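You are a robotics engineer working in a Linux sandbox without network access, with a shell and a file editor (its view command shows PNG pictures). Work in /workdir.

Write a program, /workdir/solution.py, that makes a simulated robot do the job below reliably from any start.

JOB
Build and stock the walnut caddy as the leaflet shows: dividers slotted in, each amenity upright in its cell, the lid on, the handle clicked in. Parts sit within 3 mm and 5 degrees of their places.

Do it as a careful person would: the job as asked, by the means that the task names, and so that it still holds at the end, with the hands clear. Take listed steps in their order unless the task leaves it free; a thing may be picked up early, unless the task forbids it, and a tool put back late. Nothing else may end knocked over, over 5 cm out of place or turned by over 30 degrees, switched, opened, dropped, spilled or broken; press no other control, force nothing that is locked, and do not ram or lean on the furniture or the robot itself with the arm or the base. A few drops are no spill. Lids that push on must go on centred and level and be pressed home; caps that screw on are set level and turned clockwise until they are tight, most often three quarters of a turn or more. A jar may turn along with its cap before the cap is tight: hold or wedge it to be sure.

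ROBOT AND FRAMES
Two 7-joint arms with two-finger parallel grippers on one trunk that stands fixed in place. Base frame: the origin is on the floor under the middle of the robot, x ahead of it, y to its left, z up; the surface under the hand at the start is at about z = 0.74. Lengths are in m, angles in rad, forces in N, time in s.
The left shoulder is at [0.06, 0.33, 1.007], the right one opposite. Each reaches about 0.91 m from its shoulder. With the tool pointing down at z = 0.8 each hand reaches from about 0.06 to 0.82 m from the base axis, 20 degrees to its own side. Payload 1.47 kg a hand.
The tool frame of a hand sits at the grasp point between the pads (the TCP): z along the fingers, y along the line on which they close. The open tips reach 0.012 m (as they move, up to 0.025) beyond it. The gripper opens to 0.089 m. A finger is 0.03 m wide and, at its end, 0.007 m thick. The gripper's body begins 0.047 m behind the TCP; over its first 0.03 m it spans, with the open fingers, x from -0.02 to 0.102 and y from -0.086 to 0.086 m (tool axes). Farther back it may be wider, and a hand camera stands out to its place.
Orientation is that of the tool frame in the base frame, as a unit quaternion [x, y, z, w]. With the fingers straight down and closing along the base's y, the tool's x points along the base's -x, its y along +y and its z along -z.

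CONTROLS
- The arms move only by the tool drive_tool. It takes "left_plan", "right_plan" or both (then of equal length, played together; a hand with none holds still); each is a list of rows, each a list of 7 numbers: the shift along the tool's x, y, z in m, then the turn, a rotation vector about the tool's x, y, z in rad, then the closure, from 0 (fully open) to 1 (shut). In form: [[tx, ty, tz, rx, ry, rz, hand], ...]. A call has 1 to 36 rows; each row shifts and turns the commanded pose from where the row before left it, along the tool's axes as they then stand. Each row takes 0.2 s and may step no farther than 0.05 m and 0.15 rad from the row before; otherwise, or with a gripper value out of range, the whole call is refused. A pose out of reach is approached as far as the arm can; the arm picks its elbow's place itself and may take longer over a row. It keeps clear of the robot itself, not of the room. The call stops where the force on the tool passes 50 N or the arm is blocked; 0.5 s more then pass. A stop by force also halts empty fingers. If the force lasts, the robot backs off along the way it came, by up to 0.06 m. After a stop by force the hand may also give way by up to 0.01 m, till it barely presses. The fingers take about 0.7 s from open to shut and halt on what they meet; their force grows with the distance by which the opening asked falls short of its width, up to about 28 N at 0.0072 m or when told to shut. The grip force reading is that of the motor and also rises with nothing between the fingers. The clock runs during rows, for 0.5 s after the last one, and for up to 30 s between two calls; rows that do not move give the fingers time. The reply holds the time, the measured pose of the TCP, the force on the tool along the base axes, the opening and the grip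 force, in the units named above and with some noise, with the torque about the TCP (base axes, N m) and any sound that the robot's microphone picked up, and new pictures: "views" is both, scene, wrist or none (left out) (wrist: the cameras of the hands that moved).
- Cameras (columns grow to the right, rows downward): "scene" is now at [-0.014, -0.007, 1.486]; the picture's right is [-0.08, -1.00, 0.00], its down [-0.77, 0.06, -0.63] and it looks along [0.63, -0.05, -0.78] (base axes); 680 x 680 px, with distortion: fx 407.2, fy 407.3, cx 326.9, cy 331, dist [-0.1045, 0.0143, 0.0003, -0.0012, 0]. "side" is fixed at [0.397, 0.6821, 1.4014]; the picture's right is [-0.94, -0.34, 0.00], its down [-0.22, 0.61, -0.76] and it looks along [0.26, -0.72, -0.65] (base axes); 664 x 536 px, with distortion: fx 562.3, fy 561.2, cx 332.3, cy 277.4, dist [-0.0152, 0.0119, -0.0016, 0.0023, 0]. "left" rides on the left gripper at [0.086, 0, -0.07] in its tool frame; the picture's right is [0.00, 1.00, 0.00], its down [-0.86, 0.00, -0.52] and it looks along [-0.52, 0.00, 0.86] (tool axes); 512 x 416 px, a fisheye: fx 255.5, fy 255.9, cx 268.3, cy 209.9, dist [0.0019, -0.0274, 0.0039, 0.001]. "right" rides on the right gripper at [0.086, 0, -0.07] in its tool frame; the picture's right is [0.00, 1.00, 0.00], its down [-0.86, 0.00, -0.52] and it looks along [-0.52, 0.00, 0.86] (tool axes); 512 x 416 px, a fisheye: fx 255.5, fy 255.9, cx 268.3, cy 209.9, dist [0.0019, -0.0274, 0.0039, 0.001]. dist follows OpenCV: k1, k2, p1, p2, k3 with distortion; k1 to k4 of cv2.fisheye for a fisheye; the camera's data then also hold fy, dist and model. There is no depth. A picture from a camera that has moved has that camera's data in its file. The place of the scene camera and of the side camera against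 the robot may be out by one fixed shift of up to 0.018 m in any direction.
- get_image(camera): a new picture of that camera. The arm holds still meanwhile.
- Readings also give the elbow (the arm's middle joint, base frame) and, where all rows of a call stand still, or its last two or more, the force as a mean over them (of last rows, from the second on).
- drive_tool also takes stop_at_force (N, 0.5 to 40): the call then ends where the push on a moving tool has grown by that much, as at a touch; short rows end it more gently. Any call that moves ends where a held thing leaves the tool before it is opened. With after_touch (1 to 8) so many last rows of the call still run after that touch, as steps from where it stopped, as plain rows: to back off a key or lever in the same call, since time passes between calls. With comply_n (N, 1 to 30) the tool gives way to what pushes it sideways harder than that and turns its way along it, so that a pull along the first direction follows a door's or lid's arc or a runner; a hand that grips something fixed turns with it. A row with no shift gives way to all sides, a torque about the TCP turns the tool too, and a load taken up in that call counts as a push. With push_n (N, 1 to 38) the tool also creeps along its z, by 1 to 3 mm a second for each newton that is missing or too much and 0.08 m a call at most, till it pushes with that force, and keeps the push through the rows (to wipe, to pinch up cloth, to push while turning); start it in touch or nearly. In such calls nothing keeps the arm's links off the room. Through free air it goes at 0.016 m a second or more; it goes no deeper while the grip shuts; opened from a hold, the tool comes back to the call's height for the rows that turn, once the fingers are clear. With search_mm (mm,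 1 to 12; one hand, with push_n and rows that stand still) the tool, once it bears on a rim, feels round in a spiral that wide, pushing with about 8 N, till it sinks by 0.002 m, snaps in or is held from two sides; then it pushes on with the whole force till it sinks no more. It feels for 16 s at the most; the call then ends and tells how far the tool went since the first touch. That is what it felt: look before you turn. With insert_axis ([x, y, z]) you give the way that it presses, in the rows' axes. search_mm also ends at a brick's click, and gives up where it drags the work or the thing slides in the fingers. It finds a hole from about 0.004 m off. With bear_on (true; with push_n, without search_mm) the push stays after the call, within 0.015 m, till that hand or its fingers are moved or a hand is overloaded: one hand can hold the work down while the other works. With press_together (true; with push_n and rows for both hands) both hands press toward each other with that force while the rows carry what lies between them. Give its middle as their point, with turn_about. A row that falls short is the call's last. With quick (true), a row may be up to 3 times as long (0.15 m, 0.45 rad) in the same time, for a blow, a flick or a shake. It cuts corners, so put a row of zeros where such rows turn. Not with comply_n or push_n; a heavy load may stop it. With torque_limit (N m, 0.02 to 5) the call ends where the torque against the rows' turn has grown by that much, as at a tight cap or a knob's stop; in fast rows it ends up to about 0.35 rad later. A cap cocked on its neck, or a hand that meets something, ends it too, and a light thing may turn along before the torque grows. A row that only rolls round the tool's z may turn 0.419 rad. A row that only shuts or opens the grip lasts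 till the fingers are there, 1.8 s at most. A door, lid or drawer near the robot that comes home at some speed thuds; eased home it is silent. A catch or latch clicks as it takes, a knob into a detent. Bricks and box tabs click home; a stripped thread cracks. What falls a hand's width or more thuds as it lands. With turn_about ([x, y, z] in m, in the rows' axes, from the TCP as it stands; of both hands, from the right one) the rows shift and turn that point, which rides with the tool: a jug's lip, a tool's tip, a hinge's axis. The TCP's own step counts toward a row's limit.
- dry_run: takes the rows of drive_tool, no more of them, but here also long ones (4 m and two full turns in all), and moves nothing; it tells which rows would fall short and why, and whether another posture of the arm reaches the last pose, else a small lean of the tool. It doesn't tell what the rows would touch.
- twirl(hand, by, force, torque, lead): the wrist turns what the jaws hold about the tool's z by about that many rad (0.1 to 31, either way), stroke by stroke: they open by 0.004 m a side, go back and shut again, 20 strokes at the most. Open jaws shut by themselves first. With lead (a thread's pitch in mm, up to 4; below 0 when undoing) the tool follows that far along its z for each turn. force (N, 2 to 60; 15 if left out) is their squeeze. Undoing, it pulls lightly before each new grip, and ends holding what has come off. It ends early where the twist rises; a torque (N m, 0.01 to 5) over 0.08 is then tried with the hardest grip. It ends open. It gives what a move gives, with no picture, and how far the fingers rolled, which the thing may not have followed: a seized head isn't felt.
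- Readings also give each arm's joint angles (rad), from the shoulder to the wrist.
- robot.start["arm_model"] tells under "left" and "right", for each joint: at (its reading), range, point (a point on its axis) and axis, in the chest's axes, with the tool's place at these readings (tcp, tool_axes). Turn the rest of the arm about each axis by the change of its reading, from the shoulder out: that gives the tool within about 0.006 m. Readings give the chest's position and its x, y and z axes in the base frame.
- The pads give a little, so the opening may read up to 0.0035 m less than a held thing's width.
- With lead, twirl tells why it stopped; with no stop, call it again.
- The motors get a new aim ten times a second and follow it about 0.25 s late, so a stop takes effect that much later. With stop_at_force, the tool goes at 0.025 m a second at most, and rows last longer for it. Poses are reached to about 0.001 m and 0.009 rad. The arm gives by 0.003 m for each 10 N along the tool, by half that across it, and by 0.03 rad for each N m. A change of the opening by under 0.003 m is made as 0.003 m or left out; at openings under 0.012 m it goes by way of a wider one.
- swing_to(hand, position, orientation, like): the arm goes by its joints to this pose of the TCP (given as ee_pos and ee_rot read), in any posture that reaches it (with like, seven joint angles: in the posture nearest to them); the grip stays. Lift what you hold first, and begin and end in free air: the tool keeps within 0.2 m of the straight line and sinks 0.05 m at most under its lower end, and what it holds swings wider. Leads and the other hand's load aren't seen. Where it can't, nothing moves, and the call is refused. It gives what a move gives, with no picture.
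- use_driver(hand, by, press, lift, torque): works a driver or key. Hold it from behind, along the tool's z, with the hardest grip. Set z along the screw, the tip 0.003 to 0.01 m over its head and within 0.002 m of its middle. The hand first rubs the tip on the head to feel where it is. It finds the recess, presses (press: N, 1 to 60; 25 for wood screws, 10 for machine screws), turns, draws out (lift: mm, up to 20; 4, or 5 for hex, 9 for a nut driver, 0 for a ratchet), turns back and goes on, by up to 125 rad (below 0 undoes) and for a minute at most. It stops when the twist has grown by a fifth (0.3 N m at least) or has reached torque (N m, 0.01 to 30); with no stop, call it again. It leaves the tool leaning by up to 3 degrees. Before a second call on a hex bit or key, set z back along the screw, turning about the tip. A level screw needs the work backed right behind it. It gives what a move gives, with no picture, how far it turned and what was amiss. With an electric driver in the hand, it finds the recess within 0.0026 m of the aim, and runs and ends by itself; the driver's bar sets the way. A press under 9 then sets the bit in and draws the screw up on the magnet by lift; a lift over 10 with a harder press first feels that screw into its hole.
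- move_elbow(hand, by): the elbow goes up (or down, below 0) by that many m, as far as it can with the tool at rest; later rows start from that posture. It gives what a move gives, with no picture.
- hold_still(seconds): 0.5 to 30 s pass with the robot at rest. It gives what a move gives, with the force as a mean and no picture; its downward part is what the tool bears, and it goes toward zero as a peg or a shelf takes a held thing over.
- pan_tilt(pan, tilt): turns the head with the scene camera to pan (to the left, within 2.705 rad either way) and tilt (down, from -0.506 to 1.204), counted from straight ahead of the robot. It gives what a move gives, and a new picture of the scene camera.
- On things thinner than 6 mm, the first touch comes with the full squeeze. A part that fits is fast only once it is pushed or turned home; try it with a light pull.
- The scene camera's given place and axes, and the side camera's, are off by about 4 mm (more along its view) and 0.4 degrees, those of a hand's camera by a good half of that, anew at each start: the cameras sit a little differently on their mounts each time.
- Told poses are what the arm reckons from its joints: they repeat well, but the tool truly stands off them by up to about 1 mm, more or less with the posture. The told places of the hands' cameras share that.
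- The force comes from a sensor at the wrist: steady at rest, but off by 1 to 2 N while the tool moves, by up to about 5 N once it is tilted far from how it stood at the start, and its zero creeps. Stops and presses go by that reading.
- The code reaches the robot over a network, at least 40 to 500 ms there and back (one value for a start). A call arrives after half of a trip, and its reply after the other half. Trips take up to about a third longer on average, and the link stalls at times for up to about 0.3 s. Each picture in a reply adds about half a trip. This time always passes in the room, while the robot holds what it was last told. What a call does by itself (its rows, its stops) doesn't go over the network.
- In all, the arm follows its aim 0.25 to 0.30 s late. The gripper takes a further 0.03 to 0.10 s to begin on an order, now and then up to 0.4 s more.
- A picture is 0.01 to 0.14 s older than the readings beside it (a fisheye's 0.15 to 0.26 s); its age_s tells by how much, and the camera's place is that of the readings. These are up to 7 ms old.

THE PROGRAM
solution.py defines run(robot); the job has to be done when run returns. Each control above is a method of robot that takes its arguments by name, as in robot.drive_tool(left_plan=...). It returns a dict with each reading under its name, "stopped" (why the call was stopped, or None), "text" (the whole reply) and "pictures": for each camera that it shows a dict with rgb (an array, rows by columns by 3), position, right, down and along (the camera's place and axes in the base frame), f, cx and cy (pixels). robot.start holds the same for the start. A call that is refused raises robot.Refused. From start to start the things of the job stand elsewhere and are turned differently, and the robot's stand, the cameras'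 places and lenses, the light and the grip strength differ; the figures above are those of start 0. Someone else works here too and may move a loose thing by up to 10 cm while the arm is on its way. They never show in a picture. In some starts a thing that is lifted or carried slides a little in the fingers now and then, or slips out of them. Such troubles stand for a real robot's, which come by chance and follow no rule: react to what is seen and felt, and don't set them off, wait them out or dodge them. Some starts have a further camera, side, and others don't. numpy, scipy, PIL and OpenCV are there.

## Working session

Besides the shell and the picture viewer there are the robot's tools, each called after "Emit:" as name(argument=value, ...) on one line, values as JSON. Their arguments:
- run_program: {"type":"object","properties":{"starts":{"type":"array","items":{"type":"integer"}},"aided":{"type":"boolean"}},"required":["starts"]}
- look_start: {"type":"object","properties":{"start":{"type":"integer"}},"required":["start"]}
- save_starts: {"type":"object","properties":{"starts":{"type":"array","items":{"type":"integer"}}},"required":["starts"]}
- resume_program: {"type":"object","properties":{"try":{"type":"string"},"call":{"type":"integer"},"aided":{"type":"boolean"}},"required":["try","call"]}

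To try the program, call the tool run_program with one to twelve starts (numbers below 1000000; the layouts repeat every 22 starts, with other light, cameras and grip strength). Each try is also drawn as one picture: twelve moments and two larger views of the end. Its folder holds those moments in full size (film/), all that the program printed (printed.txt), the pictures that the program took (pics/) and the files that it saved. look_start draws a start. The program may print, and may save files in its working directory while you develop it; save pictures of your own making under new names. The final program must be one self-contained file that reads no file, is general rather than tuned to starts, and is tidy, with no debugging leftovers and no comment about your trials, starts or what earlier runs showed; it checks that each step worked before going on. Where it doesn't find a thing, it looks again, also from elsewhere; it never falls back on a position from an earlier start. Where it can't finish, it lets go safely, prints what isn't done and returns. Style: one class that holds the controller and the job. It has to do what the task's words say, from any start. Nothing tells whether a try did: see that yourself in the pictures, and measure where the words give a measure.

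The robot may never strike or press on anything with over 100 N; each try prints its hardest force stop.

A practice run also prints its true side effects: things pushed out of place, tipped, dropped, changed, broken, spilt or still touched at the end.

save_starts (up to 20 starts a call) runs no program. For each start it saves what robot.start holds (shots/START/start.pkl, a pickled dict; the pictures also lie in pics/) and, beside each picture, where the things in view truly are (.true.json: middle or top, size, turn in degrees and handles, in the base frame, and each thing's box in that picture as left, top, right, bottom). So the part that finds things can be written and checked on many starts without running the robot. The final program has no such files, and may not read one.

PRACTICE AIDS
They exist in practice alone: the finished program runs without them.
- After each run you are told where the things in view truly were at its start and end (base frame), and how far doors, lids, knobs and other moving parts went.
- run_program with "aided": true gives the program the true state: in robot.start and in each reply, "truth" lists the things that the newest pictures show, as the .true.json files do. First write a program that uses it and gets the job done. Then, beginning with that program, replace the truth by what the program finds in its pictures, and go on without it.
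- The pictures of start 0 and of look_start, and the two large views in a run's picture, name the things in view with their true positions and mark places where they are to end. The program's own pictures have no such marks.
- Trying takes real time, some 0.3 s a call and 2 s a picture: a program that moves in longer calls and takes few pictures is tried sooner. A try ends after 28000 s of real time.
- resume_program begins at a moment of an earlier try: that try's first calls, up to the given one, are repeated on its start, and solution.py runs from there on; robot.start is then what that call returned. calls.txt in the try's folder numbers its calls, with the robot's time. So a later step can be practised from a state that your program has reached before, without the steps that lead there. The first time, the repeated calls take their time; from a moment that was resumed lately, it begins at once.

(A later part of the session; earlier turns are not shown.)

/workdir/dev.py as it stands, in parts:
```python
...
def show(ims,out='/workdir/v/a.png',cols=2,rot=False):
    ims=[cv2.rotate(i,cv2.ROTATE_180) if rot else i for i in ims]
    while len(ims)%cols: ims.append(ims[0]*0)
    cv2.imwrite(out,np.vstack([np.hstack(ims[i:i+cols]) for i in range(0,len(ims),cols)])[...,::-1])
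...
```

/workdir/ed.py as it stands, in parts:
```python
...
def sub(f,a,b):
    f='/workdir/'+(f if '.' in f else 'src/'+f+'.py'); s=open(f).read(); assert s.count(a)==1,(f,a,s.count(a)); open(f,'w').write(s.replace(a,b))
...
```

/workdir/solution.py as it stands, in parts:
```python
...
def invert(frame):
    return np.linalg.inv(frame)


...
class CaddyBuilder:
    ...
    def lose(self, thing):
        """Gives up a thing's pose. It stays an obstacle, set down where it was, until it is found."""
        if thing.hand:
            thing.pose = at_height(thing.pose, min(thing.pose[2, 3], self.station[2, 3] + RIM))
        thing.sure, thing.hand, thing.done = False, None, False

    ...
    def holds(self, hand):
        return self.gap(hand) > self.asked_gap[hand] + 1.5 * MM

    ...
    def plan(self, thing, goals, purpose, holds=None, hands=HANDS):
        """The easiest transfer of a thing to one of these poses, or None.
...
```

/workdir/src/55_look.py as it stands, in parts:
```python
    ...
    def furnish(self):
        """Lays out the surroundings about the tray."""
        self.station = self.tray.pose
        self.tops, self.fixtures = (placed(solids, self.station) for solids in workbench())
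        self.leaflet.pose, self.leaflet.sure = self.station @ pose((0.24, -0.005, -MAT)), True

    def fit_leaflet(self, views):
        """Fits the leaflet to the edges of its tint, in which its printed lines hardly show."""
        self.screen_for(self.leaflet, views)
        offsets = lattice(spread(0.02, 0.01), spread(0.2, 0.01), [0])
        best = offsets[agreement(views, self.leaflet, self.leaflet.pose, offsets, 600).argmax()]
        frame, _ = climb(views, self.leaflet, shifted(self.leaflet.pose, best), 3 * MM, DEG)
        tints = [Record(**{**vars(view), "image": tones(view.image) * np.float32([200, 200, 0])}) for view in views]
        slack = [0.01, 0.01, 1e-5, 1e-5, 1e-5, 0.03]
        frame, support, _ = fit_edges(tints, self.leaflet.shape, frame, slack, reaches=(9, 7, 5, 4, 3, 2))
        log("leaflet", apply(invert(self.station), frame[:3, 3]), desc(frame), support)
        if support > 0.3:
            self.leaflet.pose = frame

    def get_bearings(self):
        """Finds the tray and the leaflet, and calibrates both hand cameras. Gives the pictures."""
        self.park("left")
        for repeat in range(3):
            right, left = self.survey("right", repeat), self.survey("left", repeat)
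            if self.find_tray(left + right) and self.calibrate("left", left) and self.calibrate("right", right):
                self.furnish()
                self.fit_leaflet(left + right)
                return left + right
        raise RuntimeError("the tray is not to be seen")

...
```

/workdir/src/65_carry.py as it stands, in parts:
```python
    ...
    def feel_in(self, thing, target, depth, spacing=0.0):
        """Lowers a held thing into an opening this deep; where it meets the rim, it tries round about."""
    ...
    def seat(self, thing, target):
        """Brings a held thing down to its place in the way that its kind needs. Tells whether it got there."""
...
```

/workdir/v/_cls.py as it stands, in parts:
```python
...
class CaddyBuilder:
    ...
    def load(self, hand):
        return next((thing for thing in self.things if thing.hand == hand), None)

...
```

```bash
cd /workdir && cat src/65_carry.py src/70_job.py src/75_finish.py src/80_run.py; cat devwrap.py m4.py
```

```text
    # ------------------------------------------------------------ picking and putting down

    def grasp(self, plan, goal):
        """Takes the open fingers to a hold and shuts them. Tells whether they have the thing."""
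        thing, hand, hold = plan.thing, plan.hand, plan.hold
        if self.feel_to(hand, backed(goal, 0.03), 6):
            end, force, step = (backed(goal, -4 * MM), 3, 3 * MM) if hold.rough else (goal, 6, 5 * MM)
            self.feel_to(hand, end, force, step)
        if np.linalg.norm((self.tool_pose(hand) - goal)[:3, 3]) < 6 * MM:
            self.set_gap(hand, hold.width - CARTON_SQUEEZE if thing.shape.kind == "carton" else 0)
            log("   grip", self.gap(hand), self.reading[hand + "_finger_force"], self.force(hand), (self.tool_pose(hand) - goal)[:3, 3] / MM)
            squeezed = hold.rough and plan.purpose == "aside"
            if self.holds(hand) and (squeezed or abs(self.gap(hand) - hold.width) < 5 * MM):
                miss = (invert(self.tool_pose(hand)) @ goal)[:3, 3]
                thing.hand, thing.width = hand, max(hold.width, self.gap(hand))
                thing.grip = shifted(invert(hold.tool), miss * [1, 0, 1])
                thing.pose = self.tool_pose(hand) @ thing.grip
                return True
            self.set_gap(hand, plan.gap)
        self.drive(hand, [plan.path[0]], step=0.015)
        return False

    def pick(self, plan):
        """Takes hold of a thing after a last look at it. Tells whether the hand has it."""
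        thing, before = plan.thing, plan.thing.pose
        if not self.enter(plan.hand, plan.path, plan.gap):
            return False
        view = self.look(plan.hand)
        seen = self.follow_tray(view) if plan.purpose == "nudge" else self.track(thing, [view])
        if not seen or not self.review(view, thing):
            return False
        goal = thing.pose @ invert(before) @ plan.source.tool
        if np.linalg.norm((goal - plan.source.tool)[:3, 3]) > 5 * MM:
            return False
        if not self.grasp(plan, goal):
            self.lose(thing)
        return thing.sure

    def hand_over(self, relay):
        """Holds a thing up for the other hand to take. Gives that hand's plan, or None if it hasn't got it."""
        thing, giver, before = relay.thing, relay.hand, relay.target.frame
        plan = self.carry(thing, before) and self.plan(thing, [self.goal(thing)], "home", hands=[other_hand(giver)])
        if not plan or not self.enter(plan.hand, plan.path, plan.gap):
            return None
        log(" relay", pd(plan))
        before, thing.grip = thing.pose, self.sight_load(thing, [self.look(plan.hand)])
        thing.pose = self.tool_pose(giver) @ thing.grip
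        if not self.grasp(plan, thing.pose @ invert(before) @ plan.source.tool):
            return None
        self.set_gap(giver, relay.gap)
        self.drive(giver, [backed(self.aim[giver], 0.08)], step=0.015)
        self.park(giver)
        return plan

    def carry(self, thing, goal):
        """Takes a held thing up and over to just above a pose."""
        hand, end = thing.hand, goal @ invert(thing.grip)
        way = self.route(self.aim[hand], end, self.gap(hand), self.solids(hand), apply(thing.grip, thing.shape.cloud))
        return (way is not None and self.drive(hand, way[1:2], step=0.012)
                and self.drive(hand, way[2:3], step=0.025, angle=0.1))

    def sight_load(self, thing, views):
        """How a held thing sits between the pads in these views, where it may have slid or turned."""
        self.screen_for(thing, views)
        here = self.tool_pose(thing.hand)
        axes, start = here[:3, :3], here @ thing.grip
        slack = [3 * MM, 0.8 * MM * len(views), 3 * MM, 0.01, 0.05, 0.01]
        if thing is self.handle:
            slack = [3 * MM] * 3 + [0.04, 0.02, 0.01]
        slid = climb(views, thing, start, 3 * MM, 4 * DEG, axes.T[::2], axes.T[1:2])[0]
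        fits = [fit_edges(views, thing.shape, frame, slack, axes)[:2] for frame in (start, slid)]
        scores = [merit(views, thing, *fit) for fit in fits]
        frame = fits[int(scores[1] > scores[0] + 0.08)][0]
        change = invert(here) @ frame @ invert(thing.grip)
        log("   load", views[0].hand, len(views), "shift", ((apply(invert(here) @ frame, thing.shape.middle) - apply(thing.grip, thing.shape.middle)) / MM).round(1),
            "turn", (turn_between(np.eye(4), change) / DEG).round(1), np.round(scores, 2))
        return invert(here) @ frame

    def side_views(self, thing):
        """Pictures of a held thing from two sides, taken by the other hand."""
        hand = other_hand(thing.hand)
        point, side = apply(thing.pose, [0, 0, 0.01]), side_of(self.arms[hand])
        views = [view for yaws in ([20, 30, 10, 45], [65, 55, 75, 85])
                 for view in self.look_at(hand, point, -side * np.array(yaws) * DEG, lean=0.4)]
        self.park(hand)
        return views

    def check_grip(self, thing, view, closely):
        """Corrects how a thing sits in the hand, where that has changed or has to be known exactly.

        The other hand's camera tells that best; the hand's own is the last resort.
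        """
        seen = thing.grip if is_long(thing.shape) else self.sight_load(thing, [view])
        offset, angle = misfit(thing.shape, seen, thing.grip)
        views = self.aligned(self.side_views(thing)) if closely or offset > 3 * MM or angle > 4 * DEG else []
        if views:
            thing.grip = self.sight_load(thing, views)
        elif closely:
            thing.grip = seen

    def height_over(self, thing, target):
        return (apply(thing.pose, thing.shape.middle) - apply(target, thing.shape.middle))[2]

    def tool_for(self, thing, target, height):
        return shifted(target, Z * height) @ invert(thing.grip)

    def feel_in(self, thing, target, depth, spacing=0.0):
        """Lowers a held thing into an opening this deep; where it meets the rim, it tries round about."""
        hand = thing.hand
        around = [turn(Z * a * DEG) @ X * spacing for a in (0, 180, 60, 240, 120, 300)] if spacing else []
        for offset in [0 * X, *around]:
            trial = shifted(target, offset)
            if self.drive(hand, [self.tool_for(thing, trial, depth + 5 * MM)], step=0.012):
                lag = (self.aim[hand] - self.tool_pose(hand))[:3, 3] * [0.7, 0.7, 0]
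                self.feel_to(hand, shifted(self.tool_for(thing, trial, -3 * MM), lag), 4, (2 if spacing else 3) * MM)
            if not thing.hand:
                return False
            log("   in", (offset / MM).round(1), ((thing.pose - target)[:3, 3] / MM).round(1))
            if self.height_over(thing, target) < 0.4 * depth:
                return True
        return False

    def press(self, hand, forces):
        """Pushes straight down ever harder, yielding sideways, until something snaps. Then it relaxes."""
        snaps, rest, axes = self.snaps, self.force(hand), self.aim[hand][:3, :3]
        for force in forces:
            aside = (self.force(hand) - rest) * [1, 1, 0] * 0.15 * MM
            rows = [[*(aside @ axes), 0, 0, 0]] + [[0] * 6] * 8
            if not self.play(hand, rows, push_n=force, insert_axis=(-axes[2]).tolist()) or self.snaps > snaps:
                break
        self.feel_to(hand, shifted(self.aim[hand], Z * 0.012), 2, MM)

    def centre(self, thing):
        """Slides a held thing that has come to rest to the middle of its cell. Tells whether it is still held."""
        hand, goal = thing.hand, self.goal(thing)
        offset, twist = (goal - thing.pose)[:3, 3] * [1, 1, 0], 0.0
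        if thing.shape.kind == "carton":
            twist = min((turn_between(thing.pose, twin)[2] for twin in alike(thing.shape, goal)), key=abs)
        if np.linalg.norm(offset) > 0.8 * MM or abs(twist) > 1.5 * DEG:
            self.feel_to(hand, shifted(turned(self.aim[hand], Z * twist, thing.pose[:3, 3]), offset), 5, MM)
        return bool(thing.hand)

    def press_lid(self, target):
        """Presses the lid down until it is home."""
        hand = self.lid.hand
        for force in (5, 12, 22, 35):
            self.feel_to(hand, shifted(self.aim[hand], -Z * 0.012), force, MM)
            if not self.lid.hand or self.height_over(self.lid, target) < 1.5 * MM:
                break
        return bool(self.lid.hand) and self.height_over(self.lid, target) < 2.5 * MM

    def click_handle(self, target, snaps):
        """Pushes the handle down its sockets. Tells whether it is home and stands a light pull."""
        hand = self.handle.hand
        if self.snaps == snaps:
            self.press(hand, (10, 18, 26, 32, 38, 38))
        fast = not self.feel_to(hand, shifted(self.aim[hand], Z * 5 * MM), 3, MM) and self.handle.hand
        log("   click", self.snaps - snaps, fast, self.height_over(self.handle, target))
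        return bool(fast) and (self.snaps > snaps or self.height_over(self.handle, target) < 2 * MM)

    def slot_in(self, thing, target):
        """Dips one end of a divider into its groove, then the other, and pushes it down."""
        hand, half = thing.hand, thing.shape.half[0]
        slope = 4.5 * MM / half
        for across, way in ((0, 1), (0, -1), (1, 1), (-1, -1), (1, -1), (-1, 1)):
            trial = target @ pose((-1.3 * MM * way, across * MM, 0), turn(Y * slope * way))
            clear = self.drive(hand, [self.tool_for(thing, trial, 0.039)], step=0.01, angle=0.03)
            rest = self.torque(hand)
            if clear and self.feel_to(hand, self.tool_for(thing, trial, 0.030), 3, MM):
                self.feel_to(hand, shifted(self.aim[hand], target[:3, 0] * way * 2.6 * MM), 2, 0.5 * MM)
                corner = apply(self.aim[hand] @ thing.grip, X * half * way)
                level = shifted(turned(self.aim[hand], -target[:3, 1] * slope * way, corner), -Z * MM)
                for aside in (0, 1, 2, -1, -2):
                    swung = turned(level, Z * aside * 0.6 * MM / half, corner)
                    if not thing.hand or not self.feel_to(hand, swung, 5, MM if aside == 0 else 0.25 * MM):
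                        break
                    tipping = way * (self.torque(hand) - rest) @ target[:3, 1]
                    log("   tipping", aside, round(tipping, 2))
                    if tipping < 0.12:
                        self.feel_to(hand, shifted(swung, -Z * 0.028), 12, 2 * MM)
                        break
            if not thing.hand:
                return False
            log("   slot", across, way, ((thing.pose - target)[:3, 3] / MM).round(1))
            if self.height_over(thing, target) < 0.02:
                return self.height_over(thing, target) < 2.5 * MM
        return False

    def seat(self, thing, target):
        """Brings a held thing down to its place in the way that its kind needs. Tells whether it got there."""
        if thing.shape.kind == "divider":
            return self.slot_in(thing, target)
        if thing is self.handle:
            snaps = self.snaps
            return self.feel_in(thing, target, RIM - HANDLE_SEAT, 1.8 * MM) and self.click_handle(target, snaps)
        if thing is self.lid:
            return self.feel_in(thing, target, 7 * MM, 1.3 * MM) and self.press_lid(target) and self.centre(thing)
        return self.feel_in(thing, target, RIM - FLOOR) and self.centre(thing)

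    def deliver(self, plan):
        """Takes a held thing to the plan's end. Tells whether it rests there."""
        thing, target = plan.thing, plan.target.frame
        if plan.purpose == "nudge":
            return self.centre(thing)
        for attempt in range(3):
            if not thing.hand or not self.carry(thing, target):
                return False
            if plan.hold.rough:
                return self.feel_in(thing, target, 0.03)
            view, tray = self.look(plan.hand), self.tray.pose
            if plan.purpose == "home" and not (self.follow_tray(view)
                                               or any(map(self.follow_tray, self.side_views(thing)))):
                return False
            target = self.tray.pose @ invert(tray) @ target
            self.check_grip(thing, view, attempt > 0 or is_long(thing.shape))
            if self.seat(thing, target) if plan.purpose == "home" else self.feel_in(thing, target, 0.02):
                return True
        return False

    def set_down(self, thing, frame):
        """Takes a held thing back to where it came from, or else lowers it until it rests."""
        if self.carry(thing, frame) and self.feel_in(thing, frame, 0.012, MM):
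            return
        if thing.hand:
            self.feel_to(thing.hand, shifted(self.aim[thing.hand], -Z * 0.25), 4, 4 * MM)

    def let_go(self, hand):
        """Opens the fingers a little and draws them up clear of what they held."""
        thing = self.load(hand)
        if thing:
            if self.tool_pose(hand)[2, 3] > self.aim[hand][2, 3] + MM:
                self.drive(hand, [at_height(self.aim[hand], self.tool_pose(hand)[2, 3])])
            thing.hand = None
            self.set_gap(hand, max(thing.width + SNUG - 2 * MM, 0.014))
        self.drive(hand, [hover(self.arms[hand], self.aim[hand])], step=0.015)

    def transfer(self, plan):
        """Carries out a plan and looks where the thing then stands. Tells whether it was delivered."""
        thing = plan.thing
        log(" plan", thing.name, plan.purpose, pd(plan))
        if not self.pick(plan):
            return False
        refuge = thing.pose
        if plan.purpose == "relay" and (onward := self.hand_over(plan)):
            plan, refuge = onward, next(iter(self.free_poses(thing, 0)), refuge)
        delivered = plan.purpose != "relay" and self.deliver(plan)
        if not delivered and thing.hand:
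            self.set_down(thing, refuge)
        self.let_go(plan.hand)
        if not delivered or not thing.sure or plan.hold.rough:
            self.lose(thing)
        elif thing is self.handle:
            thing.pose = self.goal(thing)
        else:
            thing.pose = shifted(thing.pose, -Z * self.height_over(thing, plan.target.frame))
            view = self.look(plan.hand)
            if plan.purpose != "aside":
                self.follow_tray(view)
            if self.track(thing, [view]) and plan.purpose == "aside" and tilt_of(thing.pose) < 20 * DEG:
                self.orient(thing, [view])
        return delivered

    # ------------------------------------------------------------ the job

    def goal(self, thing):
        return self.tray.pose @ thing.place

    def is_seated(self, thing):
        """Whether a small thing stands level in its cell or on its jar, so that a nudge brings it home."""
        if not thing.sure or is_long(thing.shape):
            return False
        offset = (thing.pose - self.goal(thing))[:3, 3]
        return tilt_of(thing.pose) < 2 * DEG and np.linalg.norm(offset) < 8 * MM and abs(offset[2]) < 2.5 * MM

    def is_home(self, thing, limit=2.0):
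        """Whether a thing is at its place, within a limit in mm. Heights are felt, so those seen count for little."""
        goal = self.goal(thing)
        frame = shifted(thing.pose, Z * 0.6 * (goal - thing.pose)[2, 3]) if tilt_of(thing.pose) < 1 else thing.pose
        offset, angle = misfit(thing.shape, frame, goal)
        log("   misfit", thing.name, round(offset / MM, 1), round(angle / DEG, 1))
        return thing.sure and offset < np.interp(thing.tries, [3, 7], [limit, 2.7]) * MM and angle < 3.5 * DEG

    def lid_is_on(self):
        return self.lid.pose is not None and \
            misfit(self.lid.shape, self.lid.pose, self.jar.pose @ pose(Z * LID_SEAT))[0] < 0.015

    def in_the_way(self, thing, reach):
        """Loose things this near to where a thing is or belongs, the nearest first."""
        clouds = apply(thing.pose, thing.shape.cloud), apply(self.goal(thing), thing.shape.cloud)
        gaps = [(min(clearance(cloud, placed(other.shape.solids, other.pose), enough=reach) for cloud in clouds), k)
                for k, other in enumerate(self.steps) if other is not thing and other.sure and not other.done]
        return [self.steps[k] for gap, k in sorted(gaps) if gap < reach]

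    def next_transfer(self, thing):
        """A transfer that brings a thing to its place, or nearer to that; None if there is none."""
        if thing is self.jar and self.lid_is_on():
            self.lid.done = False
            return self.plan_detour(self.lid)
        if self.is_seated(thing) and (plan := self.plan(thing, [self.goal(thing)], "nudge")):
            return plan
        goal = self.jar.pose @ pose(Z * LID_SEAT) if thing is self.lid else self.goal(thing)
        blocking = [other for other in self.in_the_way(thing, 2 * MM)
                    if clearance(apply(goal, thing.shape.cloud), placed(other.shape.solids, other.pose)) < 2 * MM]
        plan = None if blocking else self.plan(thing, [goal], "home")
        if not plan and not blocking and thing.shape.relays:
            plan = self.plan_relay(thing)
        movable = blocking or [thing] + self.in_the_way(thing, 0.06)
        easy = movable[:1] + [other for other in movable[1:] if not is_long(other.shape)]
        return plan or first(map(self.plan_detour, easy)) or first(self.plan_detour(other, True) for other in movable)

    def inspect(self):
        """Looks over the stocked tray from all round and notes what is off its place."""
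        centre, views = self.tray.pose[:3, 3] + Z * 0.05, []
        for hand in HANDS:
            side = side_of(self.arms[hand])
            for yaws in ([0, 15, -15], [80, 65, 95]):
                views += self.look_at(hand, centre, side * np.array(yaws) * DEG, lean=0.3)
        if not any([self.follow_tray(view) for view in views]):
            return
        self.aligned(views)
        for thing in self.amenities + [self.lid]:
            if thing.done and not (thing is self.jar and (self.lid.done or self.is_seated(self.lid))):
                thing.done = self.track(thing, views) and self.is_home(thing, 2.4)

    def next_thing(self):
        """Searches for all that has got lost. Gives the first thing that is not at its place, or None."""
        if not self.tray.sure and not any(map(self.locate_tray, range(3))):
            raise RuntimeError("the tray is not to be found")
        for thing in self.steps:
            if not thing.sure and thing.misses < 2:
                self.locate(thing)
        for thing in self.steps:
            if not thing.done:
                if not thing.sure and not self.locate(thing):
                    raise RuntimeError(f"the {thing.name} is not to be found")
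                thing.done = self.is_home(thing)
                if not thing.done:
                    return thing
                if thing is self.lid:
                    self.jar.pose = thing.pose @ pose(-Z * LID_SEAT)
                self.mark(thing.name)
        return None

    def attempt(self, thing):
        """Makes one transfer toward getting a thing to its place."""
        if thing.tries >= TRIES:
            raise RuntimeError(f"the {thing.name} won't go to its place")
        thing.tries += 1
        plan = self.next_transfer(thing)
        if not plan:
            log(" NO PLAN", thing.name)
            thing.setbacks.clear()
            self.lose(thing)
        elif not self.transfer(plan):
            plan.thing.setbacks.append((plan.hand, plan.source.tool))

    def build(self):
        """Brings everything to its place in order, with an inspection before the lid, the handle and the end."""
        self.take_stock(self.get_bearings())
        inspected = False
        while (thing := self.next_thing()) or not inspected:
            inspected = not inspected and (thing is None or thing is self.lid or thing is self.handle)
            if inspected:
                self.inspect()
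            else:
                self.attempt(thing)

    def stand_clear(self):
        """Sets down whatever a hand still holds and takes both hands out of the way."""
        for hand in HANDS:
            thing = self.load(hand)
            if thing:
                self.set_down(thing, next(iter(self.free_poses(thing, tilt_of(thing.pose) / DEG)), thing.pose))
                self.let_go(hand)
        for hand in HANDS:
            self.park(hand)

    def work(self):
        """Does the job as far as it can be done, ends with the hands clear and tells what is left."""
        for stage in (self.build, self.stand_clear):
            try:
                stage()
            except Exception as trouble:
                log(__import__("traceback").format_exc())
                print("Stopped:", trouble)
        left = [thing.name for thing in self.steps if not thing.done]
        print("Not done: " + ", ".join(left) if left else "The caddy is built and stocked.")


def run(robot):
    CaddyBuilder(robot).work()


# ======================= development harness
import pickle, time, traceback, os
np.set_printoptions(precision=4, suppress=True, linewidth=220)
def desc(T):
    if T is None: return 'None'
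    z=T[:3,2]; return '[%.4f %.4f %.4f] tilt %.1f az %.0f yaw %.1f'%(*T[:3,3],np.degrees(np.arccos(np.clip(abs(z[2]),-1,1))),np.degrees(heading(z)),np.degrees(heading(T[:3,0])))+(' DOWN' if z[2]<-0.05 else '')
def pd(p):
    f=lambda e:'(sl%.0f w%.1f r%.1f)'%(np.degrees(np.arccos(-e.tool[2,2])),e.winding,e.room*1000)
    return '%s %s>%s c%.1f g%.0f'%(p.hand[0],f(p.source),f(p.target),p.cost,(p.gap-p.hold.width)*1000)
LOG=open('log.txt','w')
def log(*a):
    print(*a,file=LOG); LOG.flush()
def say(*a):
    print(*a); log(*a)
class Tap:
    def __init__(s,robot,n=0):
        s.r=robot; s.start=robot.start; s.Refused=robot.Refused; s.n=n; s.job=None; s.truth={}; s.verbose=True
    def err(s,h,r,k):
        if k!='drive_tool': return ''
        T=pose(r[h+'_ee_pos'],Rotation.from_quat(r[h+'_ee_rot']).as_matrix()); a=s.job.aim[h]
        return 'e[%.1f %.1f %.1f|%.0f %.0f %.0f]'%(*(T-a)[:3,3]*1000,*turn_between(a,T)*1000)
    def __getattr__(s,k):
        f=getattr(s.r,k)
        def call(**kw):
            try: r=f(**kw)
            except s.Refused as e:
                log('  REFUSED',k,e); raise
            s.n+=1
            for t in (r.get('truth') or {}).get('things',[]) if isinstance(r.get('truth'),dict) else (r.get('truth') or []): s.truth[t['name']]=t
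            extra=[l for l in r['text'].split('\n') if l and not l.startswith(('clock','left_','right_','chest','head','left joints','right joints','stops so far'))]
            h=kw.get('hand') or kw.get('camera') or ('left' if 'left_plan' in kw else 'right')
            if k!='get_image' and (s.verbose or r['stopped'] or extra):
                log('  #%d t%.0f %s %s'%(s.n,r['clock'],k[:5],h[0]),r[h+'_ee_pos'],s.err(h,r,k),'F',r[h+'_ft_force'],'T',[round(x,2) for x in r[h+'_ft_torque']],'gap',r[h+'_finger_gap'],r[h+'_finger_force'],r['stopped'] or '',' | '.join(extra)[:330],r[h+'_joint angles'] if r['stopped'] or 'reach' in r['text'] else '')
            return r
        return call
class Dev(CaddyBuilder):
    def look(self,hand):
        v=CaddyBuilder.look(self,hand); v.n=self.robot.n
        self.metas[v.n]=dict(hand=hand,tool=v.tool,gap=v.gap,things=[(t.pose,t.hand,t.grip,t.sure,t.done) for t in self.things],truth=self.reading.get('truth'))
        return v
    def state(self):
        return {k:v for k,v in vars(self).items() if k not in('robot','metas') and not callable(v)}
    def mark(self,tag):
        log('== mark %s call %d t%.0f cpu %.0f'%(tag,self.robot.n,self.reading['clock'],time.process_time()))
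        st=self.state(); st['reading']={k:v for k,v in self.reading.items() if k!='pictures'}
        pickle.dump(st,open('state_%03d.pkl'%self.robot.n,'wb'))
RESUME=None

def run(robot):
    job=Dev.__new__(Dev); job.metas={}
    if RESUME:
        have=max(n for n in range(RESUME[1]+1) if os.path.exists('/workdir/runs/%s/state_%03d.pkl'%(RESUME[0],n)))
        st=pickle.load(open('/workdir/runs/%s/state_%03d.pkl'%(RESUME[0],have),'rb'))
        job.__init__(Record(start=st['reading'])); job.robot=Tap(robot,RESUME[1]); job.reading.update(robot.start)
        for k,v in st.items():
            if k in vars(job) and k not in ('reading','things','tray','dividers','amenities','jar','lid','handle','steps','leaflet'): setattr(job,k,v)
        for a,b in zip(job.things,st['things']):
            a.sure=b.pose is not None
            for k in vars(a):
                if k not in ('name','shape','place') and hasattr(b,k): setattr(a,k,getattr(b,k))
        if have!=RESUME[1]:
            job.parked=set(); job.aim={h:job.tool_pose(h) for h in HANDS}; job.asked_gap={h:job.gap(h) for h in HANDS}
    else: job.__init__(Tap(robot))
    job.robot.job=job
    try: main(job)
    except RuntimeError as e: say('GAVE UP',e)
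    except Exception: traceback.print_exc(file=__import__('sys').stdout)
    log('== end',job.robot.n,job.reading['clock'],time.process_time())
    pickle.dump(dict(metas=job.metas,state=job.state()),open('metas.pkl','wb'))
def main(j):
    stock=j.take_stock
    def take_stock(v): log('tray',desc(j.tray.pose),j.mount); stock(v); j.mark('stock')
    j.take_stock=take_stock
    if RESUME: j.take_stock=j.get_bearings=lambda *a:None
    j.work()
    print('tries',[t.tries for t in j.steps])
```

```bash
cd /workdir && cat > mkfinal.py <<'EOF'
import ast, glob, re, sys, py_compile
text = "".join(open(f).read() for f in sorted(glob.glob("src/[0-8]*.py")))
tree = ast.parse(text); lines = text.split("\n"); drop = set()
for node in ast.walk(tree):
    if isinstance(node, ast.Expr) and isinstance(node.value, ast.Call):
        f = node.value.func
        if (isinstance(f, ast.Name) and f.id == "log") or (isinstance(f, ast.Attribute) and f.attr == "mark"):
            drop |= set(range(node.lineno - 1, node.end_lineno))
drop |= {k for k, l in enumerate(lines) if "change = invert(here) @ frame @ invert(thing.grip)" in l}
out = "\n".join(l for k, l in enumerate(lines) if k not in drop)
target = sys.argv[1] if len(sys.argv) > 1 else "solution.py"
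open(target, "w").write(out)
py_compile.compile(target, doraise=True)
tree = ast.parse(out)
print("lines", out.count("\n"), "classes", sum(isinstance(n, ast.ClassDef) for n in ast.walk(tree)))
for k, l in enumerate(out.split("\n")):
    if len(l) > 120 or l != l.rstrip(): print("long/trailing", k + 1, l[:60])
loads = {n.id for n in ast.walk(tree) if isinstance(n, ast.Name) and isinstance(n.ctx, ast.Load)} | {n.attr for n in ast.walk(tree) if isinstance(n, ast.Attribute) and isinstance(n.ctx, ast.Load)}
import builtins
defined = set(dir(builtins))
for n in ast.walk(tree):
    if isinstance(n, (ast.FunctionDef, ast.ClassDef)):
        defined.add(n.name)
        if n.name not in loads and n.name not in ("run", "__init__"): print("unused def", n.name)
    if isinstance(n, ast.Name) and isinstance(n.ctx, ast.Store):
        defined.add(n.id)
        if n.id not in loads and n.id != "_": print("unused name", n.id, n.lineno)
    if isinstance(n, ast.Attribute) and isinstance(n.ctx, ast.Store) and n.attr not in loads: print("unused attr", n.attr, n.lineno)
    if isinstance(n, ast.arg): defined.add(n.arg)
    if isinstance(n, ast.alias):
        defined.add(n.asname or n.name)
        if (n.asname or n.name) not in loads: print("unused import", n.name)
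for n in ast.walk(tree):
    if isinstance(n, ast.Name) and n.id not in defined: print("undefined", n.id, n.lineno)
for fn in ast.walk(tree):
    if isinstance(fn, ast.FunctionDef):
        st = {n.id for n in ast.walk(fn) if isinstance(n, ast.Name) and isinstance(n.ctx, ast.Store)} | {a.arg for a in fn.args.args}
        ld = {n.id for n in ast.walk(fn) if isinstance(n, ast.Name) and isinstance(n.ctx, ast.Load)}
        for name in st - ld - {"_", "self"}: print("unused local", fn.name, name)
EOF
python mkfinal.py final_check.py; grep -h "^leaflet" runs/02[3-7]*/log.txt runs/02[3-7]/*/log.txt 2>/dev/null | cut -c1-140 | head -50; ls shots | tr '\n' ' '; ls shots/0 shots/0/pics 2>/dev/null; ls runs | tail -30 | tr '\n' ' '
```

```text
lines 2080 classes 1
undefined trouble 2074
unused local palette row
leaflet [ 0.2428 -0.0221 -0.012 ] [0.8006 0.0334 0.7396] tilt 0.0 az -4 yaw -0.3 0.8454157782515992
leaflet [ 0.2323 -0.019  -0.012 ] [0.7912 -0.0646 0.7401] tilt 0.0 az 66 yaw 0.0 0.7046413502109705
leaflet [ 0.2349 -0.0128 -0.012 ] [0.7931 0.0923 0.7397] tilt 0.0 az -53 yaw -0.7 0.8047210300429185
leaflet [ 0.2325 -0.0182 -0.012 ] [0.7909 0.0362 0.7401] tilt 0.0 az 97 yaw 0.0 0.7869198312236287
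leaflet [ 0.243  -0.0034 -0.012 ] [0.8009 0.0513 0.7394] tilt 0.0 az 89 yaw 1.4 0.8990536277602523
leaflet [ 0.2458  0.0122 -0.012 ] [0.8536 0.1669 0.7392] tilt 0.0 az 14 yaw -0.2 0.919062832800852
leaflet [ 0.2432 -0.0066 -0.012 ] [0.8011 0.0483 0.7396] tilt 0.0 az 48 yaw 1.4 0.9042553191489362
leaflet [ 0.2364 -0.0024 -0.012 ] [0.8439 0.1032 0.7402] tilt 0.0 az -30 yaw 0.5 0.5387673956262425
leaflet [ 0.2425  0.0108 -0.012 ] [0.7994 0.0649 0.7383] tilt 0.0 az 76 yaw 0.9 0.5202127659574468
leaflet [ 0.2422 -0.0085 -0.012 ] [0.8001 0.0469 0.7390] tilt 0.0 az -43 yaw -0.6 0.8609625668449198
leaflet [ 0.2448 -0.0006 -0.012 ] [0.8033 0.0040 0.7405] tilt 0.0 az -123 yaw -0.6 0.8365384615384616
leaflet [ 0.2427 -0.0347 -0.012 ] [0.8004 0.0714 0.7402] tilt 0.0 az -45 yaw 0.8 0.8614393125671321
leaflet [ 0.2323 -0.0206 -0.012 ] [0.7898 0.0345 0.7393] tilt 0.0 az 5 yaw -0.0 0.7940552016985138
leaflet [ 0.2318 -0.0175 -0.012 ] [0.7906 0.0367 0.7408] tilt 0.0 az -16 yaw -0.0 0.5894179894179894
leaflet [ 0.241   0.0007 -0.012 ] [0.7996 -0.0444 0.7403] tilt 0.0 az 118 yaw 1.4 0.7801268498942917
leaflet [ 0.2438 -0.0284 -0.012 ] [0.8013 0.0778 0.7393] tilt 0.0 az -34 yaw -0.2 0.7687296416938111
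leaflet [ 0.2327 -0.02   -0.012 ] [0.7905 -0.0146 0.7397] tilt 0.0 az 57 yaw 0.0 0.8259958071278826
leaflet [ 0.2444  0.0175 -0.012 ] [0.8032 0.0724 0.7399] tilt 0.0 az -175 yaw -0.1 0.8006396588486141
leaflet [ 0.2429 -0.0255 -0.012 ] [0.8014 0.0293 0.7389] tilt 0.0 az 104 yaw -0.3 0.7076822916666666
leaflet [ 0.2334 -0.0192 -0.012 ] [0.7914 -0.0633 0.7390] tilt 0.0 az 151 yaw -0.0 0.6180871828236825
leaflet [ 0.2342 -0.0129 -0.012 ] [0.7923 0.0936 0.7412] tilt 0.0 az -88 yaw -0.7 0.7306629834254144
leaflet [ 0.245 -0.004 -0.012] [0.8031 0.1515 0.7398] tilt 0.0 az -87 yaw 0.9 0.7557636887608069
leaflet [ 0.249  -0.0024 -0.012 ] [0.8077 0.0510 0.7389] tilt 0.0 az 158 yaw 0.2 0.703530979347102
leaflet [ 0.2418 -0.0139 -0.012 ] [0.8001 -0.0581 0.7393] tilt 0.0 az -82 yaw 1.9 0.6860776439089692
leaflet [ 0.2401 -0.0117 -0.012 ] [0.7979 0.0431 0.7397] tilt 0.0 az -0 yaw 0.1 0.6914473684210526
leaflet [ 0.2466  0.0095 -0.012 ] [0.8543 0.1656 0.7398] tilt 0.0 az -101 yaw -0.4 0.7404817404817405
leaflet [ 0.2419 -0.0772 -0.012 ] [0.7992 -0.0229 0.7393] tilt 0.0 az 15 yaw 0.8 0.6813048933500627
leaflet [ 0.2396 -0.0106 -0.012 ] [0.7976 0.0445 0.7400] tilt 0.0 az 7 yaw -1.2 0.7435897435897436
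leaflet [ 0.2408 -0.0126 -0.012 ] [0.7988 0.0933 0.7400] tilt 0.0 az -73 yaw 0.7 0.6734972677595629
leaflet [ 0.2321 -0.0184 -0.012 ] [0.7910 -0.0640 0.7397] tilt 0.0 az 56 yaw 0.1 0.642809364548495
leaflet [ 0.2322 -0.0201 -0.012 ] [0.7905 0.0342 0.7397] tilt 0.0 az 18 yaw 0.0 0.6525584333543903
leaflet [ 0.243  -0.0065 -0.012 ] [0.8009 0.0483 0.7393] tilt 0.0 az 78 yaw 1.3 0.7282392026578073
leaflet [ 0.2455  0.01   -0.012 ] [0.8532 0.1647 0.7394] tilt 0.0 az 15 yaw -0.2 0.7842105263157895
leaflet [ 0.2443 -0.0013 -0.012 ] [0.8029 0.0035 0.7408] tilt 0.0 az -71 yaw -0.5 0.6526666666666666
leaflet [ 0.249  -0.0028 -0.012 ] [0.8077 0.0508 0.7385] tilt 0.0 az 153 yaw 0.2 0.648037258815702
leaflet [ 0.2323 -0.0198 -0.012 ] [0.7906 0.0344 0.7399] tilt 0.0 az -23 yaw -0.0 0.6742857142857143
0 1 10 11 12 13 14 15 16 17 18 19 2 20 21 22 23 3 4 5 6 7 8 9 shots/0:
pics
start.pkl

shots/0/pics:
000_left.json
000_left.png
000_left.true.json
000_right.json
000_right.png
000_right.true.json
000_scene.json
000_scene.png
000_scene.true.json
000_side.json
000_side.png
000_side.true.json
024_start100 024_start103 024_start104 024_start106 024_start108 024_start109 024_start91 024_start93 024_start94 024_start95 024_start96 024_start98 025_start110 025_start111 025_start112 025_start114 025_start119 025_start121 025_start123 025_start124 025_start126 025_start127 025_start129 026_start67 026_start69 026_start78 026_start80 027_start108 027_start119 027_start69 
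```

```bash
cd /workdir && cat > leaf.py <<'EOF'
import json, cv2, numpy as np, pickle
tiles=[]
for s in range(22):
    st=pickle.load(open(f'shots/{s}/start.pkl','rb')); p=st['pictures']['scene']
    tr=json.load(open(f'shots/{s}/pics/000_scene.true.json'))
    im=np.asarray(p['rgb'])
    R=np.column_stack([p['right'],p['down'],p['along']]); 
    c=(np.array([0.88,0.05,0.88])-p['position'])@R
    u,v=int(p['f']*c[0]/c[2]+p['cx']),int(p['f']*c[1]/c[2]+p['cy'])
    t=im[max(v-70,0):v+70,max(u-130,0):u+130]
    t=cv2.resize(t,(480,258),interpolation=cv2.INTER_CUBIC); cv2.putText(t,str(s),(4,20),0,0.7,(255,0,0),2); tiles.append(t)
tiles+= [0*tiles[0]]*2
m=np.vstack([np.hstack(tiles[k:k+4]) for k in range(0,24,4)])
cv2.imwrite('v/a.png',m[...,::-1])
EOF
python leaf.py
```

```text
(no output)
```

View /workdir/v/a.png

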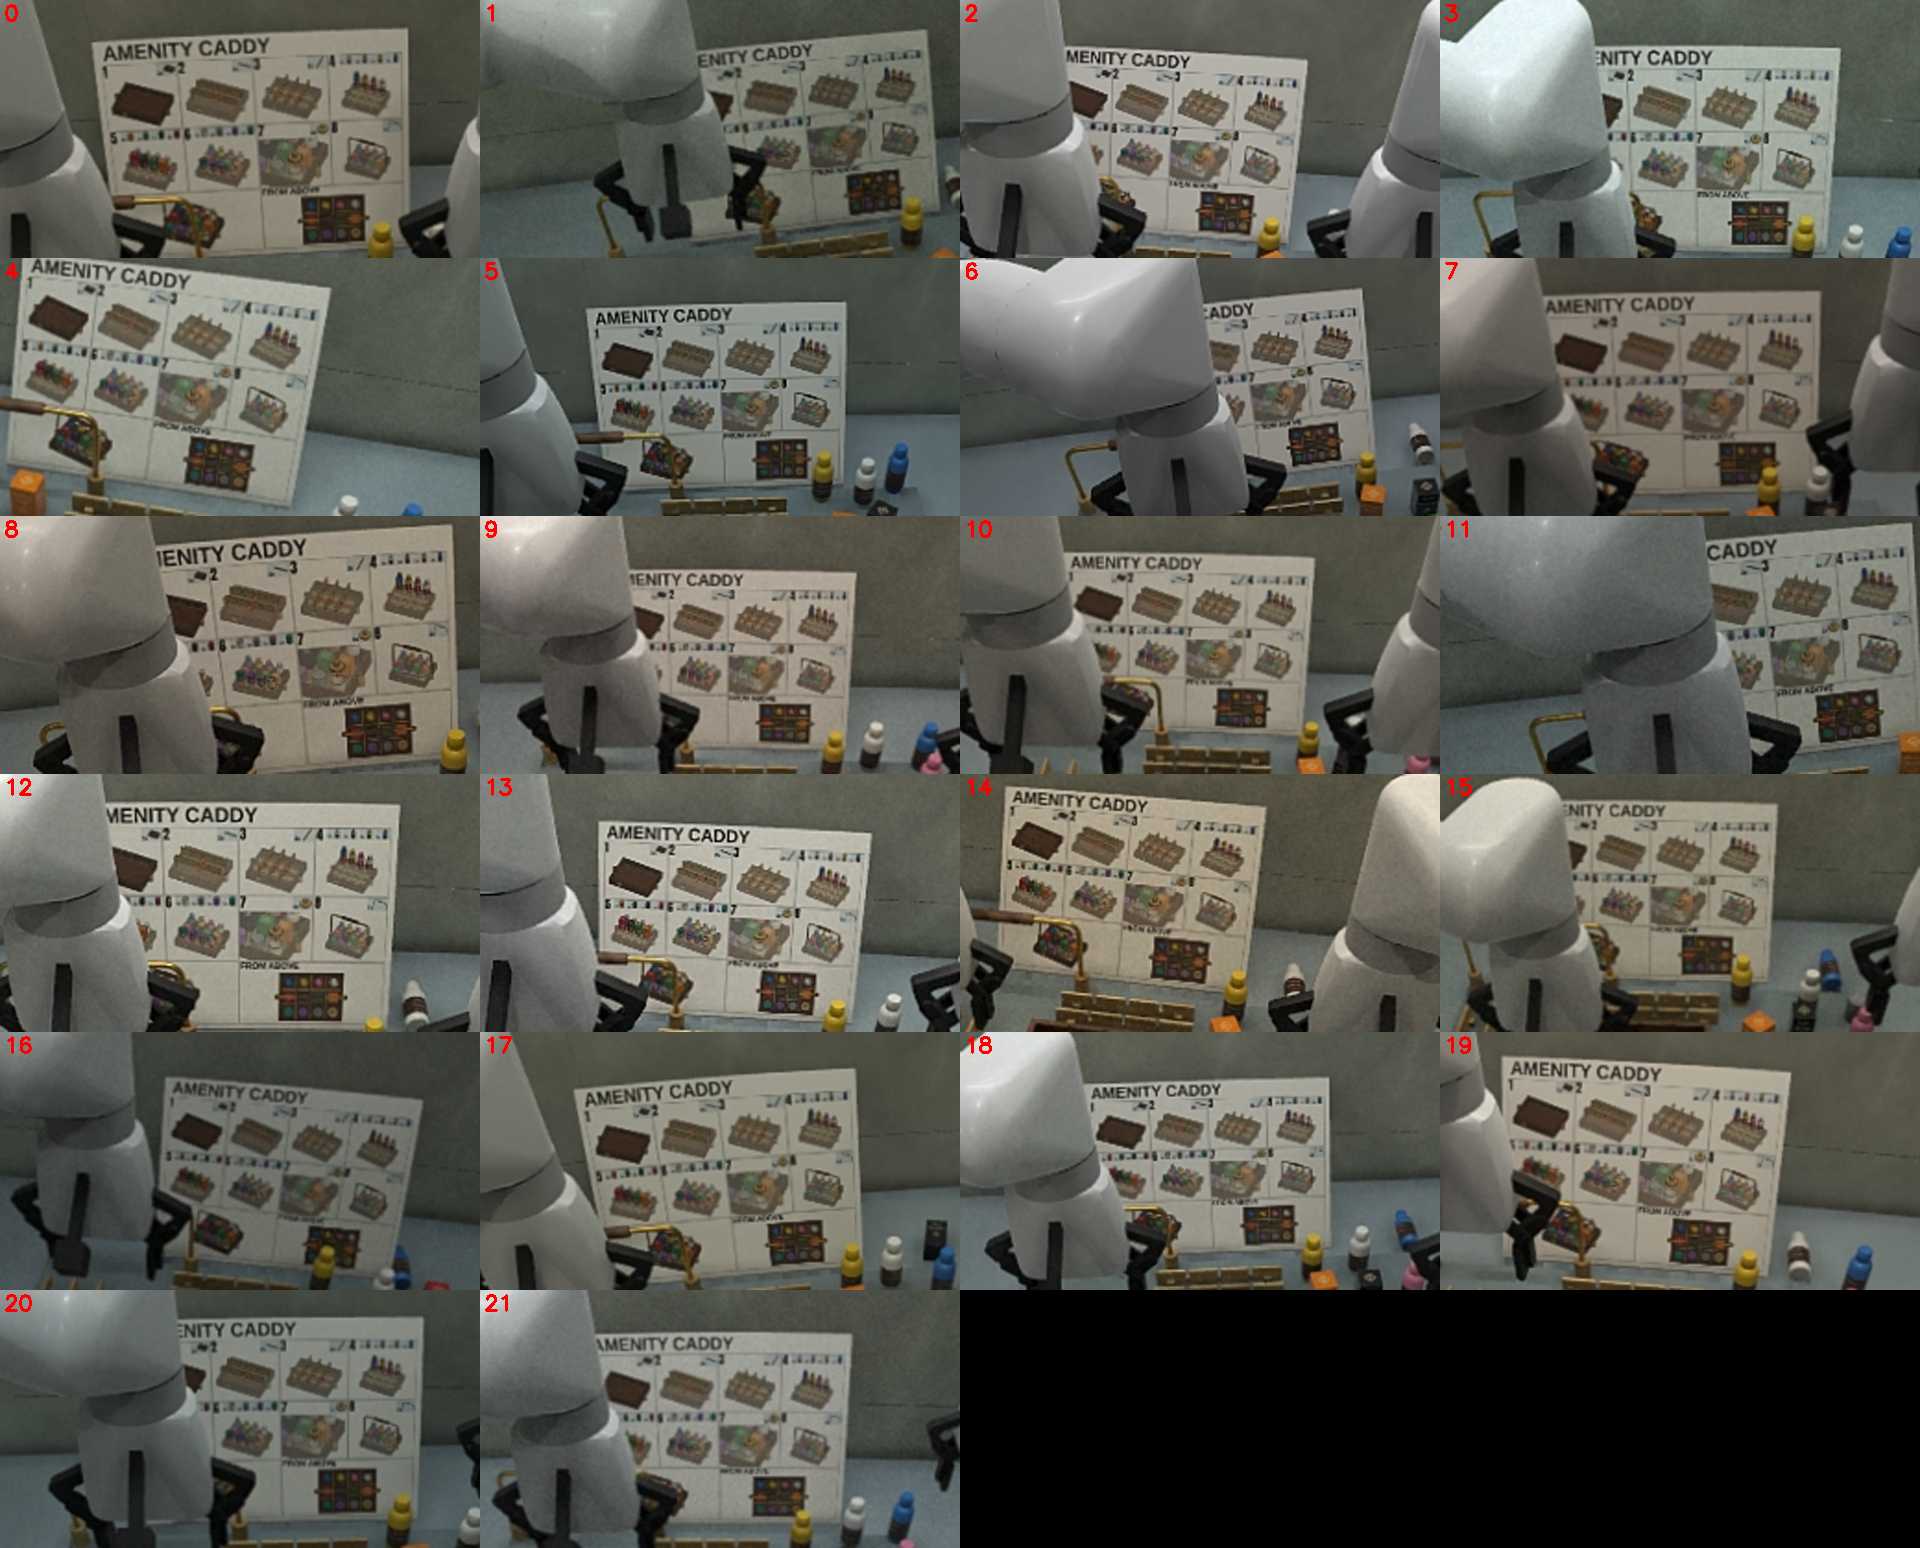

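```bash
cd /workdir && grep -n -B3 -A14 "stopped (" runs/027*/log.txt | cut -c1-260 | head -70
```

```text
runs/027_start69/log.txt-563-  #408 t848 swing l [0.335, 0.0672, 1.0302]  F [0.4, 0.0, -0.1] T [-0.02, -0.01, -0.02] gap 0.0432 0.1   
runs/027_start69/log.txt-564-  #409 t851 drive l [0.3288, 0.0734, 0.9018] e[-0.4 -0.1 -0.4|-0 0 -1] F [0.3, -0.2, -0.1] T [0.0, -0.01, -0.01] gap 0.0888 0.1   
runs/027_start69/log.txt-565-  #411 t854 drive l [0.335, 0.0671, 1.0298] e[-0.1 -0.8 -0.2|-0 0 -1] F [0.4, -0.3, -0.1] T [0.02, 0.0, -0.02] gap 0.0888 0.0   
runs/027_start69/log.txt:566:  #412 t856 swing l [0.5147, 0.3157, 1.1577]  F [0.3, 4.9, 1.9] T [-0.15, 0.1, -0.38] gap 0.0888 0.0 stopped (right hand): the held thing left the tool; the commanded pose is now the measured one stopped (right hand): the held thin
runs/027_start69/log.txt-567-  #413 t858 swing l [0.4006, 0.4195, 1.0296]  F [0.5, 0.3, 0.2] T [-0.04, 0.03, 0.0] gap 0.0888 0.1   
runs/027_start69/log.txt-568-   tray left [0.5564 0.0544 0.7516] tilt 0.0 az -30 yaw -0.1 0.83
runs/027_start69/log.txt-569-   load left 1 shift [ 3.1  0.1 -3.2] turn [0. 0. 0.] [0.22 0.25]
runs/027_start69/log.txt-570-  #414 t860 drive r [0.3409, -0.053, 0.8017] e[1.5 3.1 7.5|10 -6 0] F [0.3, 0.3, 2.6] T [-0.03, -0.09, 0.0] gap 0.0 21.9   
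runs/027_start69/log.txt-571-  #415 t862 drive r [0.3406, -0.0542, 0.8604] e[-0.5 -0.9 -1.3|-0 -0 2] F [-1.0, 0.2, 0.0] T [-0.03, -0.14, 0.0] gap 0.0 21.9   
runs/027_start69/log.txt-572-  #416 t868 drive r [0.331, -0.0507, 0.8855] e[-0.4 -0.4 -1.9|-1 -2 1] F [-0.9, 0.3, 0.3] T [-0.06, -0.12, -0.01] gap 0.0888 0.0   
runs/027_start69/log.txt-573-  #418 t871 drive r [0.3359, -0.0341, 0.8859] e[-0.4 -0.9 -1.5|-0 -3 0] F [-0.8, 0.3, 0.2] T [-0.03, -0.1, 0.01] gap 0.0888 0.0   
runs/027_start69/log.txt-574-  #420 t874 drive r [0.3562, -0.0274, 0.8854] e[-0.6 -0.3 -2.0|-2 -3 5] F [-0.5, 0.2, 0.2] T [-0.04, -0.07, 0.01] gap 0.0888 0.1   
runs/027_start69/log.txt-575-   find body butter 3 [0.3718 -0.0330 0.7570] tilt 87.5 az -153 yaw -154.7 1.3
runs/027_start69/log.txt-576-  #422 t878 drive r [0.3563, -0.0276, 1.0281] e[-0.5 -0.5 -1.9|-2 -3 3] F [-0.6, 0.3, -0.2] T [-0.05, -0.09, 0.02] gap 0.0888 0.0   
runs/027_start69/log.txt-577-  #423 t881 swing r [0.3997, -0.4204, 1.03]  F [-0.8, 0.1, 0.0] T [-0.02, -0.12, 0.0] gap 0.0888 0.0   
runs/027_start69/log.txt-578-  #424 t884 swing l [0.2843, -0.0771, 1.03]  F [0.5, -0.1, 0.0] T [0.01, 0.02, 0.04] gap 0.0888 0.1   
runs/027_start69/log.txt-579-  #425 t888 drive l [0.2838, -0.0777, 0.8606] e[0.1 -0.3 -0.3|-0 2 1] F [0.0, -0.2, -0.5] T [0.04, -0.07, 0.03] gap 0.0888 0.1   
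runs/027_start69/log.txt-580-  #427 t890 drive l [0.2832, -0.0773, 1.0298] e[-0.5 0.1 -0.2|0 0 1] F [0.2, 0.1, -0.3] T [0.0, -0.03, 0.02] gap 0.0888 0.0   
```

```bash
cd /workdir && cp -r src src_v8 && python - <<'EOF'
from ed import sub
sub('55_look.py','''        """Fits the leaflet to the edges of its tint, in which its printed lines hardly show."""
''','''        """Fits the leaflet to the edges of its tint, in which its print hardly shows. Tells whether it is found."""
''')
sub('55_look.py','''        if support > 0.3:
            self.leaflet.pose = frame
''','''        if support > 0.3:
            self.leaflet.pose = frame
        return support > 0.3
''')
sub('55_look.py','''                self.fit_leaflet(left + right)
                return left + right
        raise RuntimeError("the tray is not to be seen")''','''                if self.fit_leaflet(left + right):
                    return left + right
        raise RuntimeError("the tray or the leaflet is not to be seen")''')
sub('55_look.py','''        """Lays out the surroundings about the tray."""''','''        """Lays out the surroundings about the tray, and keeps the space behind it clear for the leaflet."""''')
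sub('65_carry.py','''            if self.seat(thing, target) if plan.purpose == "home" else self.feel_in(thing, target, 0.02):
                return True
''','''            if not self.holds(plan.hand):
                self.lose(thing)
            elif self.seat(thing, target) if plan.purpose == "home" else self.feel_in(thing, target, 0.02):
                return True
''')
EOF
cat ed.py; diff -r src src_v8 | head -50; python mkfinal.py; rm -f final_check.py; tail -30 solution.py
```

```text
import re
def sub(f,a,b):
    f='/workdir/'+(f if '.' in f else 'src/'+f+'.py'); s=open(f).read(); assert s.count(a)==1,(f,a,s.count(a)); open(f,'w').write(s.replace(a,b))
def fn(f,name,new):
    """replace the function or method called name by new text (may be empty)"""
    f='/workdir/src/'+f+'.py'; s=open(f).read()
    m=re.search(r'^( *)(@\w+.*\n *)?def '+name+r'\(.*\n(?:(?:\1 +.*)?\n)*',s,re.M); assert m,(f,name)
    old=m.group(0); tail=old[len(old.rstrip('\n')):]
    open(f,'w').write(s[:m.start()]+(new.strip('\n')+tail if new.strip() else '')+s[m.end():])
lines 2080 classes 1
undefined trouble 2074
unused local palette row
        while (thing := self.next_thing()) or not inspected:
            inspected = not inspected and (thing is None or thing is self.lid or thing is self.handle)
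            if inspected:
                self.inspect()
            else:
                self.attempt(thing)

    def stand_clear(self):
        """Sets down whatever a hand still holds and takes both hands out of the way."""
        for hand in HANDS:
            thing = self.load(hand)
            if thing:
                self.set_down(thing, next(iter(self.free_poses(thing, tilt_of(thing.pose) / DEG)), thing.pose))
                self.let_go(hand)
        for hand in HANDS:
            self.park(hand)

    def work(self):
        """Does the job as far as it can be done, ends with the hands clear and tells what is left."""
        for stage in (self.build, self.stand_clear):
            try:
                stage()
            except Exception as trouble:
                print("Stopped:", trouble)
        left = [thing.name for thing in self.steps if not thing.done]
        print("Not done: " + ", ".join(left) if left else "The caddy is built and stocked.")


def run(robot):
    CaddyBuilder(robot).work()Traceback (most recent call last):
  File "<stdin>", line 2, in <module>
  File "/workdir/ed.py", line 3, in sub
    f='/workdir/'+(f if '.' in f else 'src/'+f+'.py'); s=open(f).read(); assert s.count(a)==1,(f,a,s.count(a)); open(f,'w').write(s.replace(a,b))
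                                                         ~~~~^^^
FileNotFoundError: [Errno 2] No such file or directory: '/workdir/55_look.py'
```

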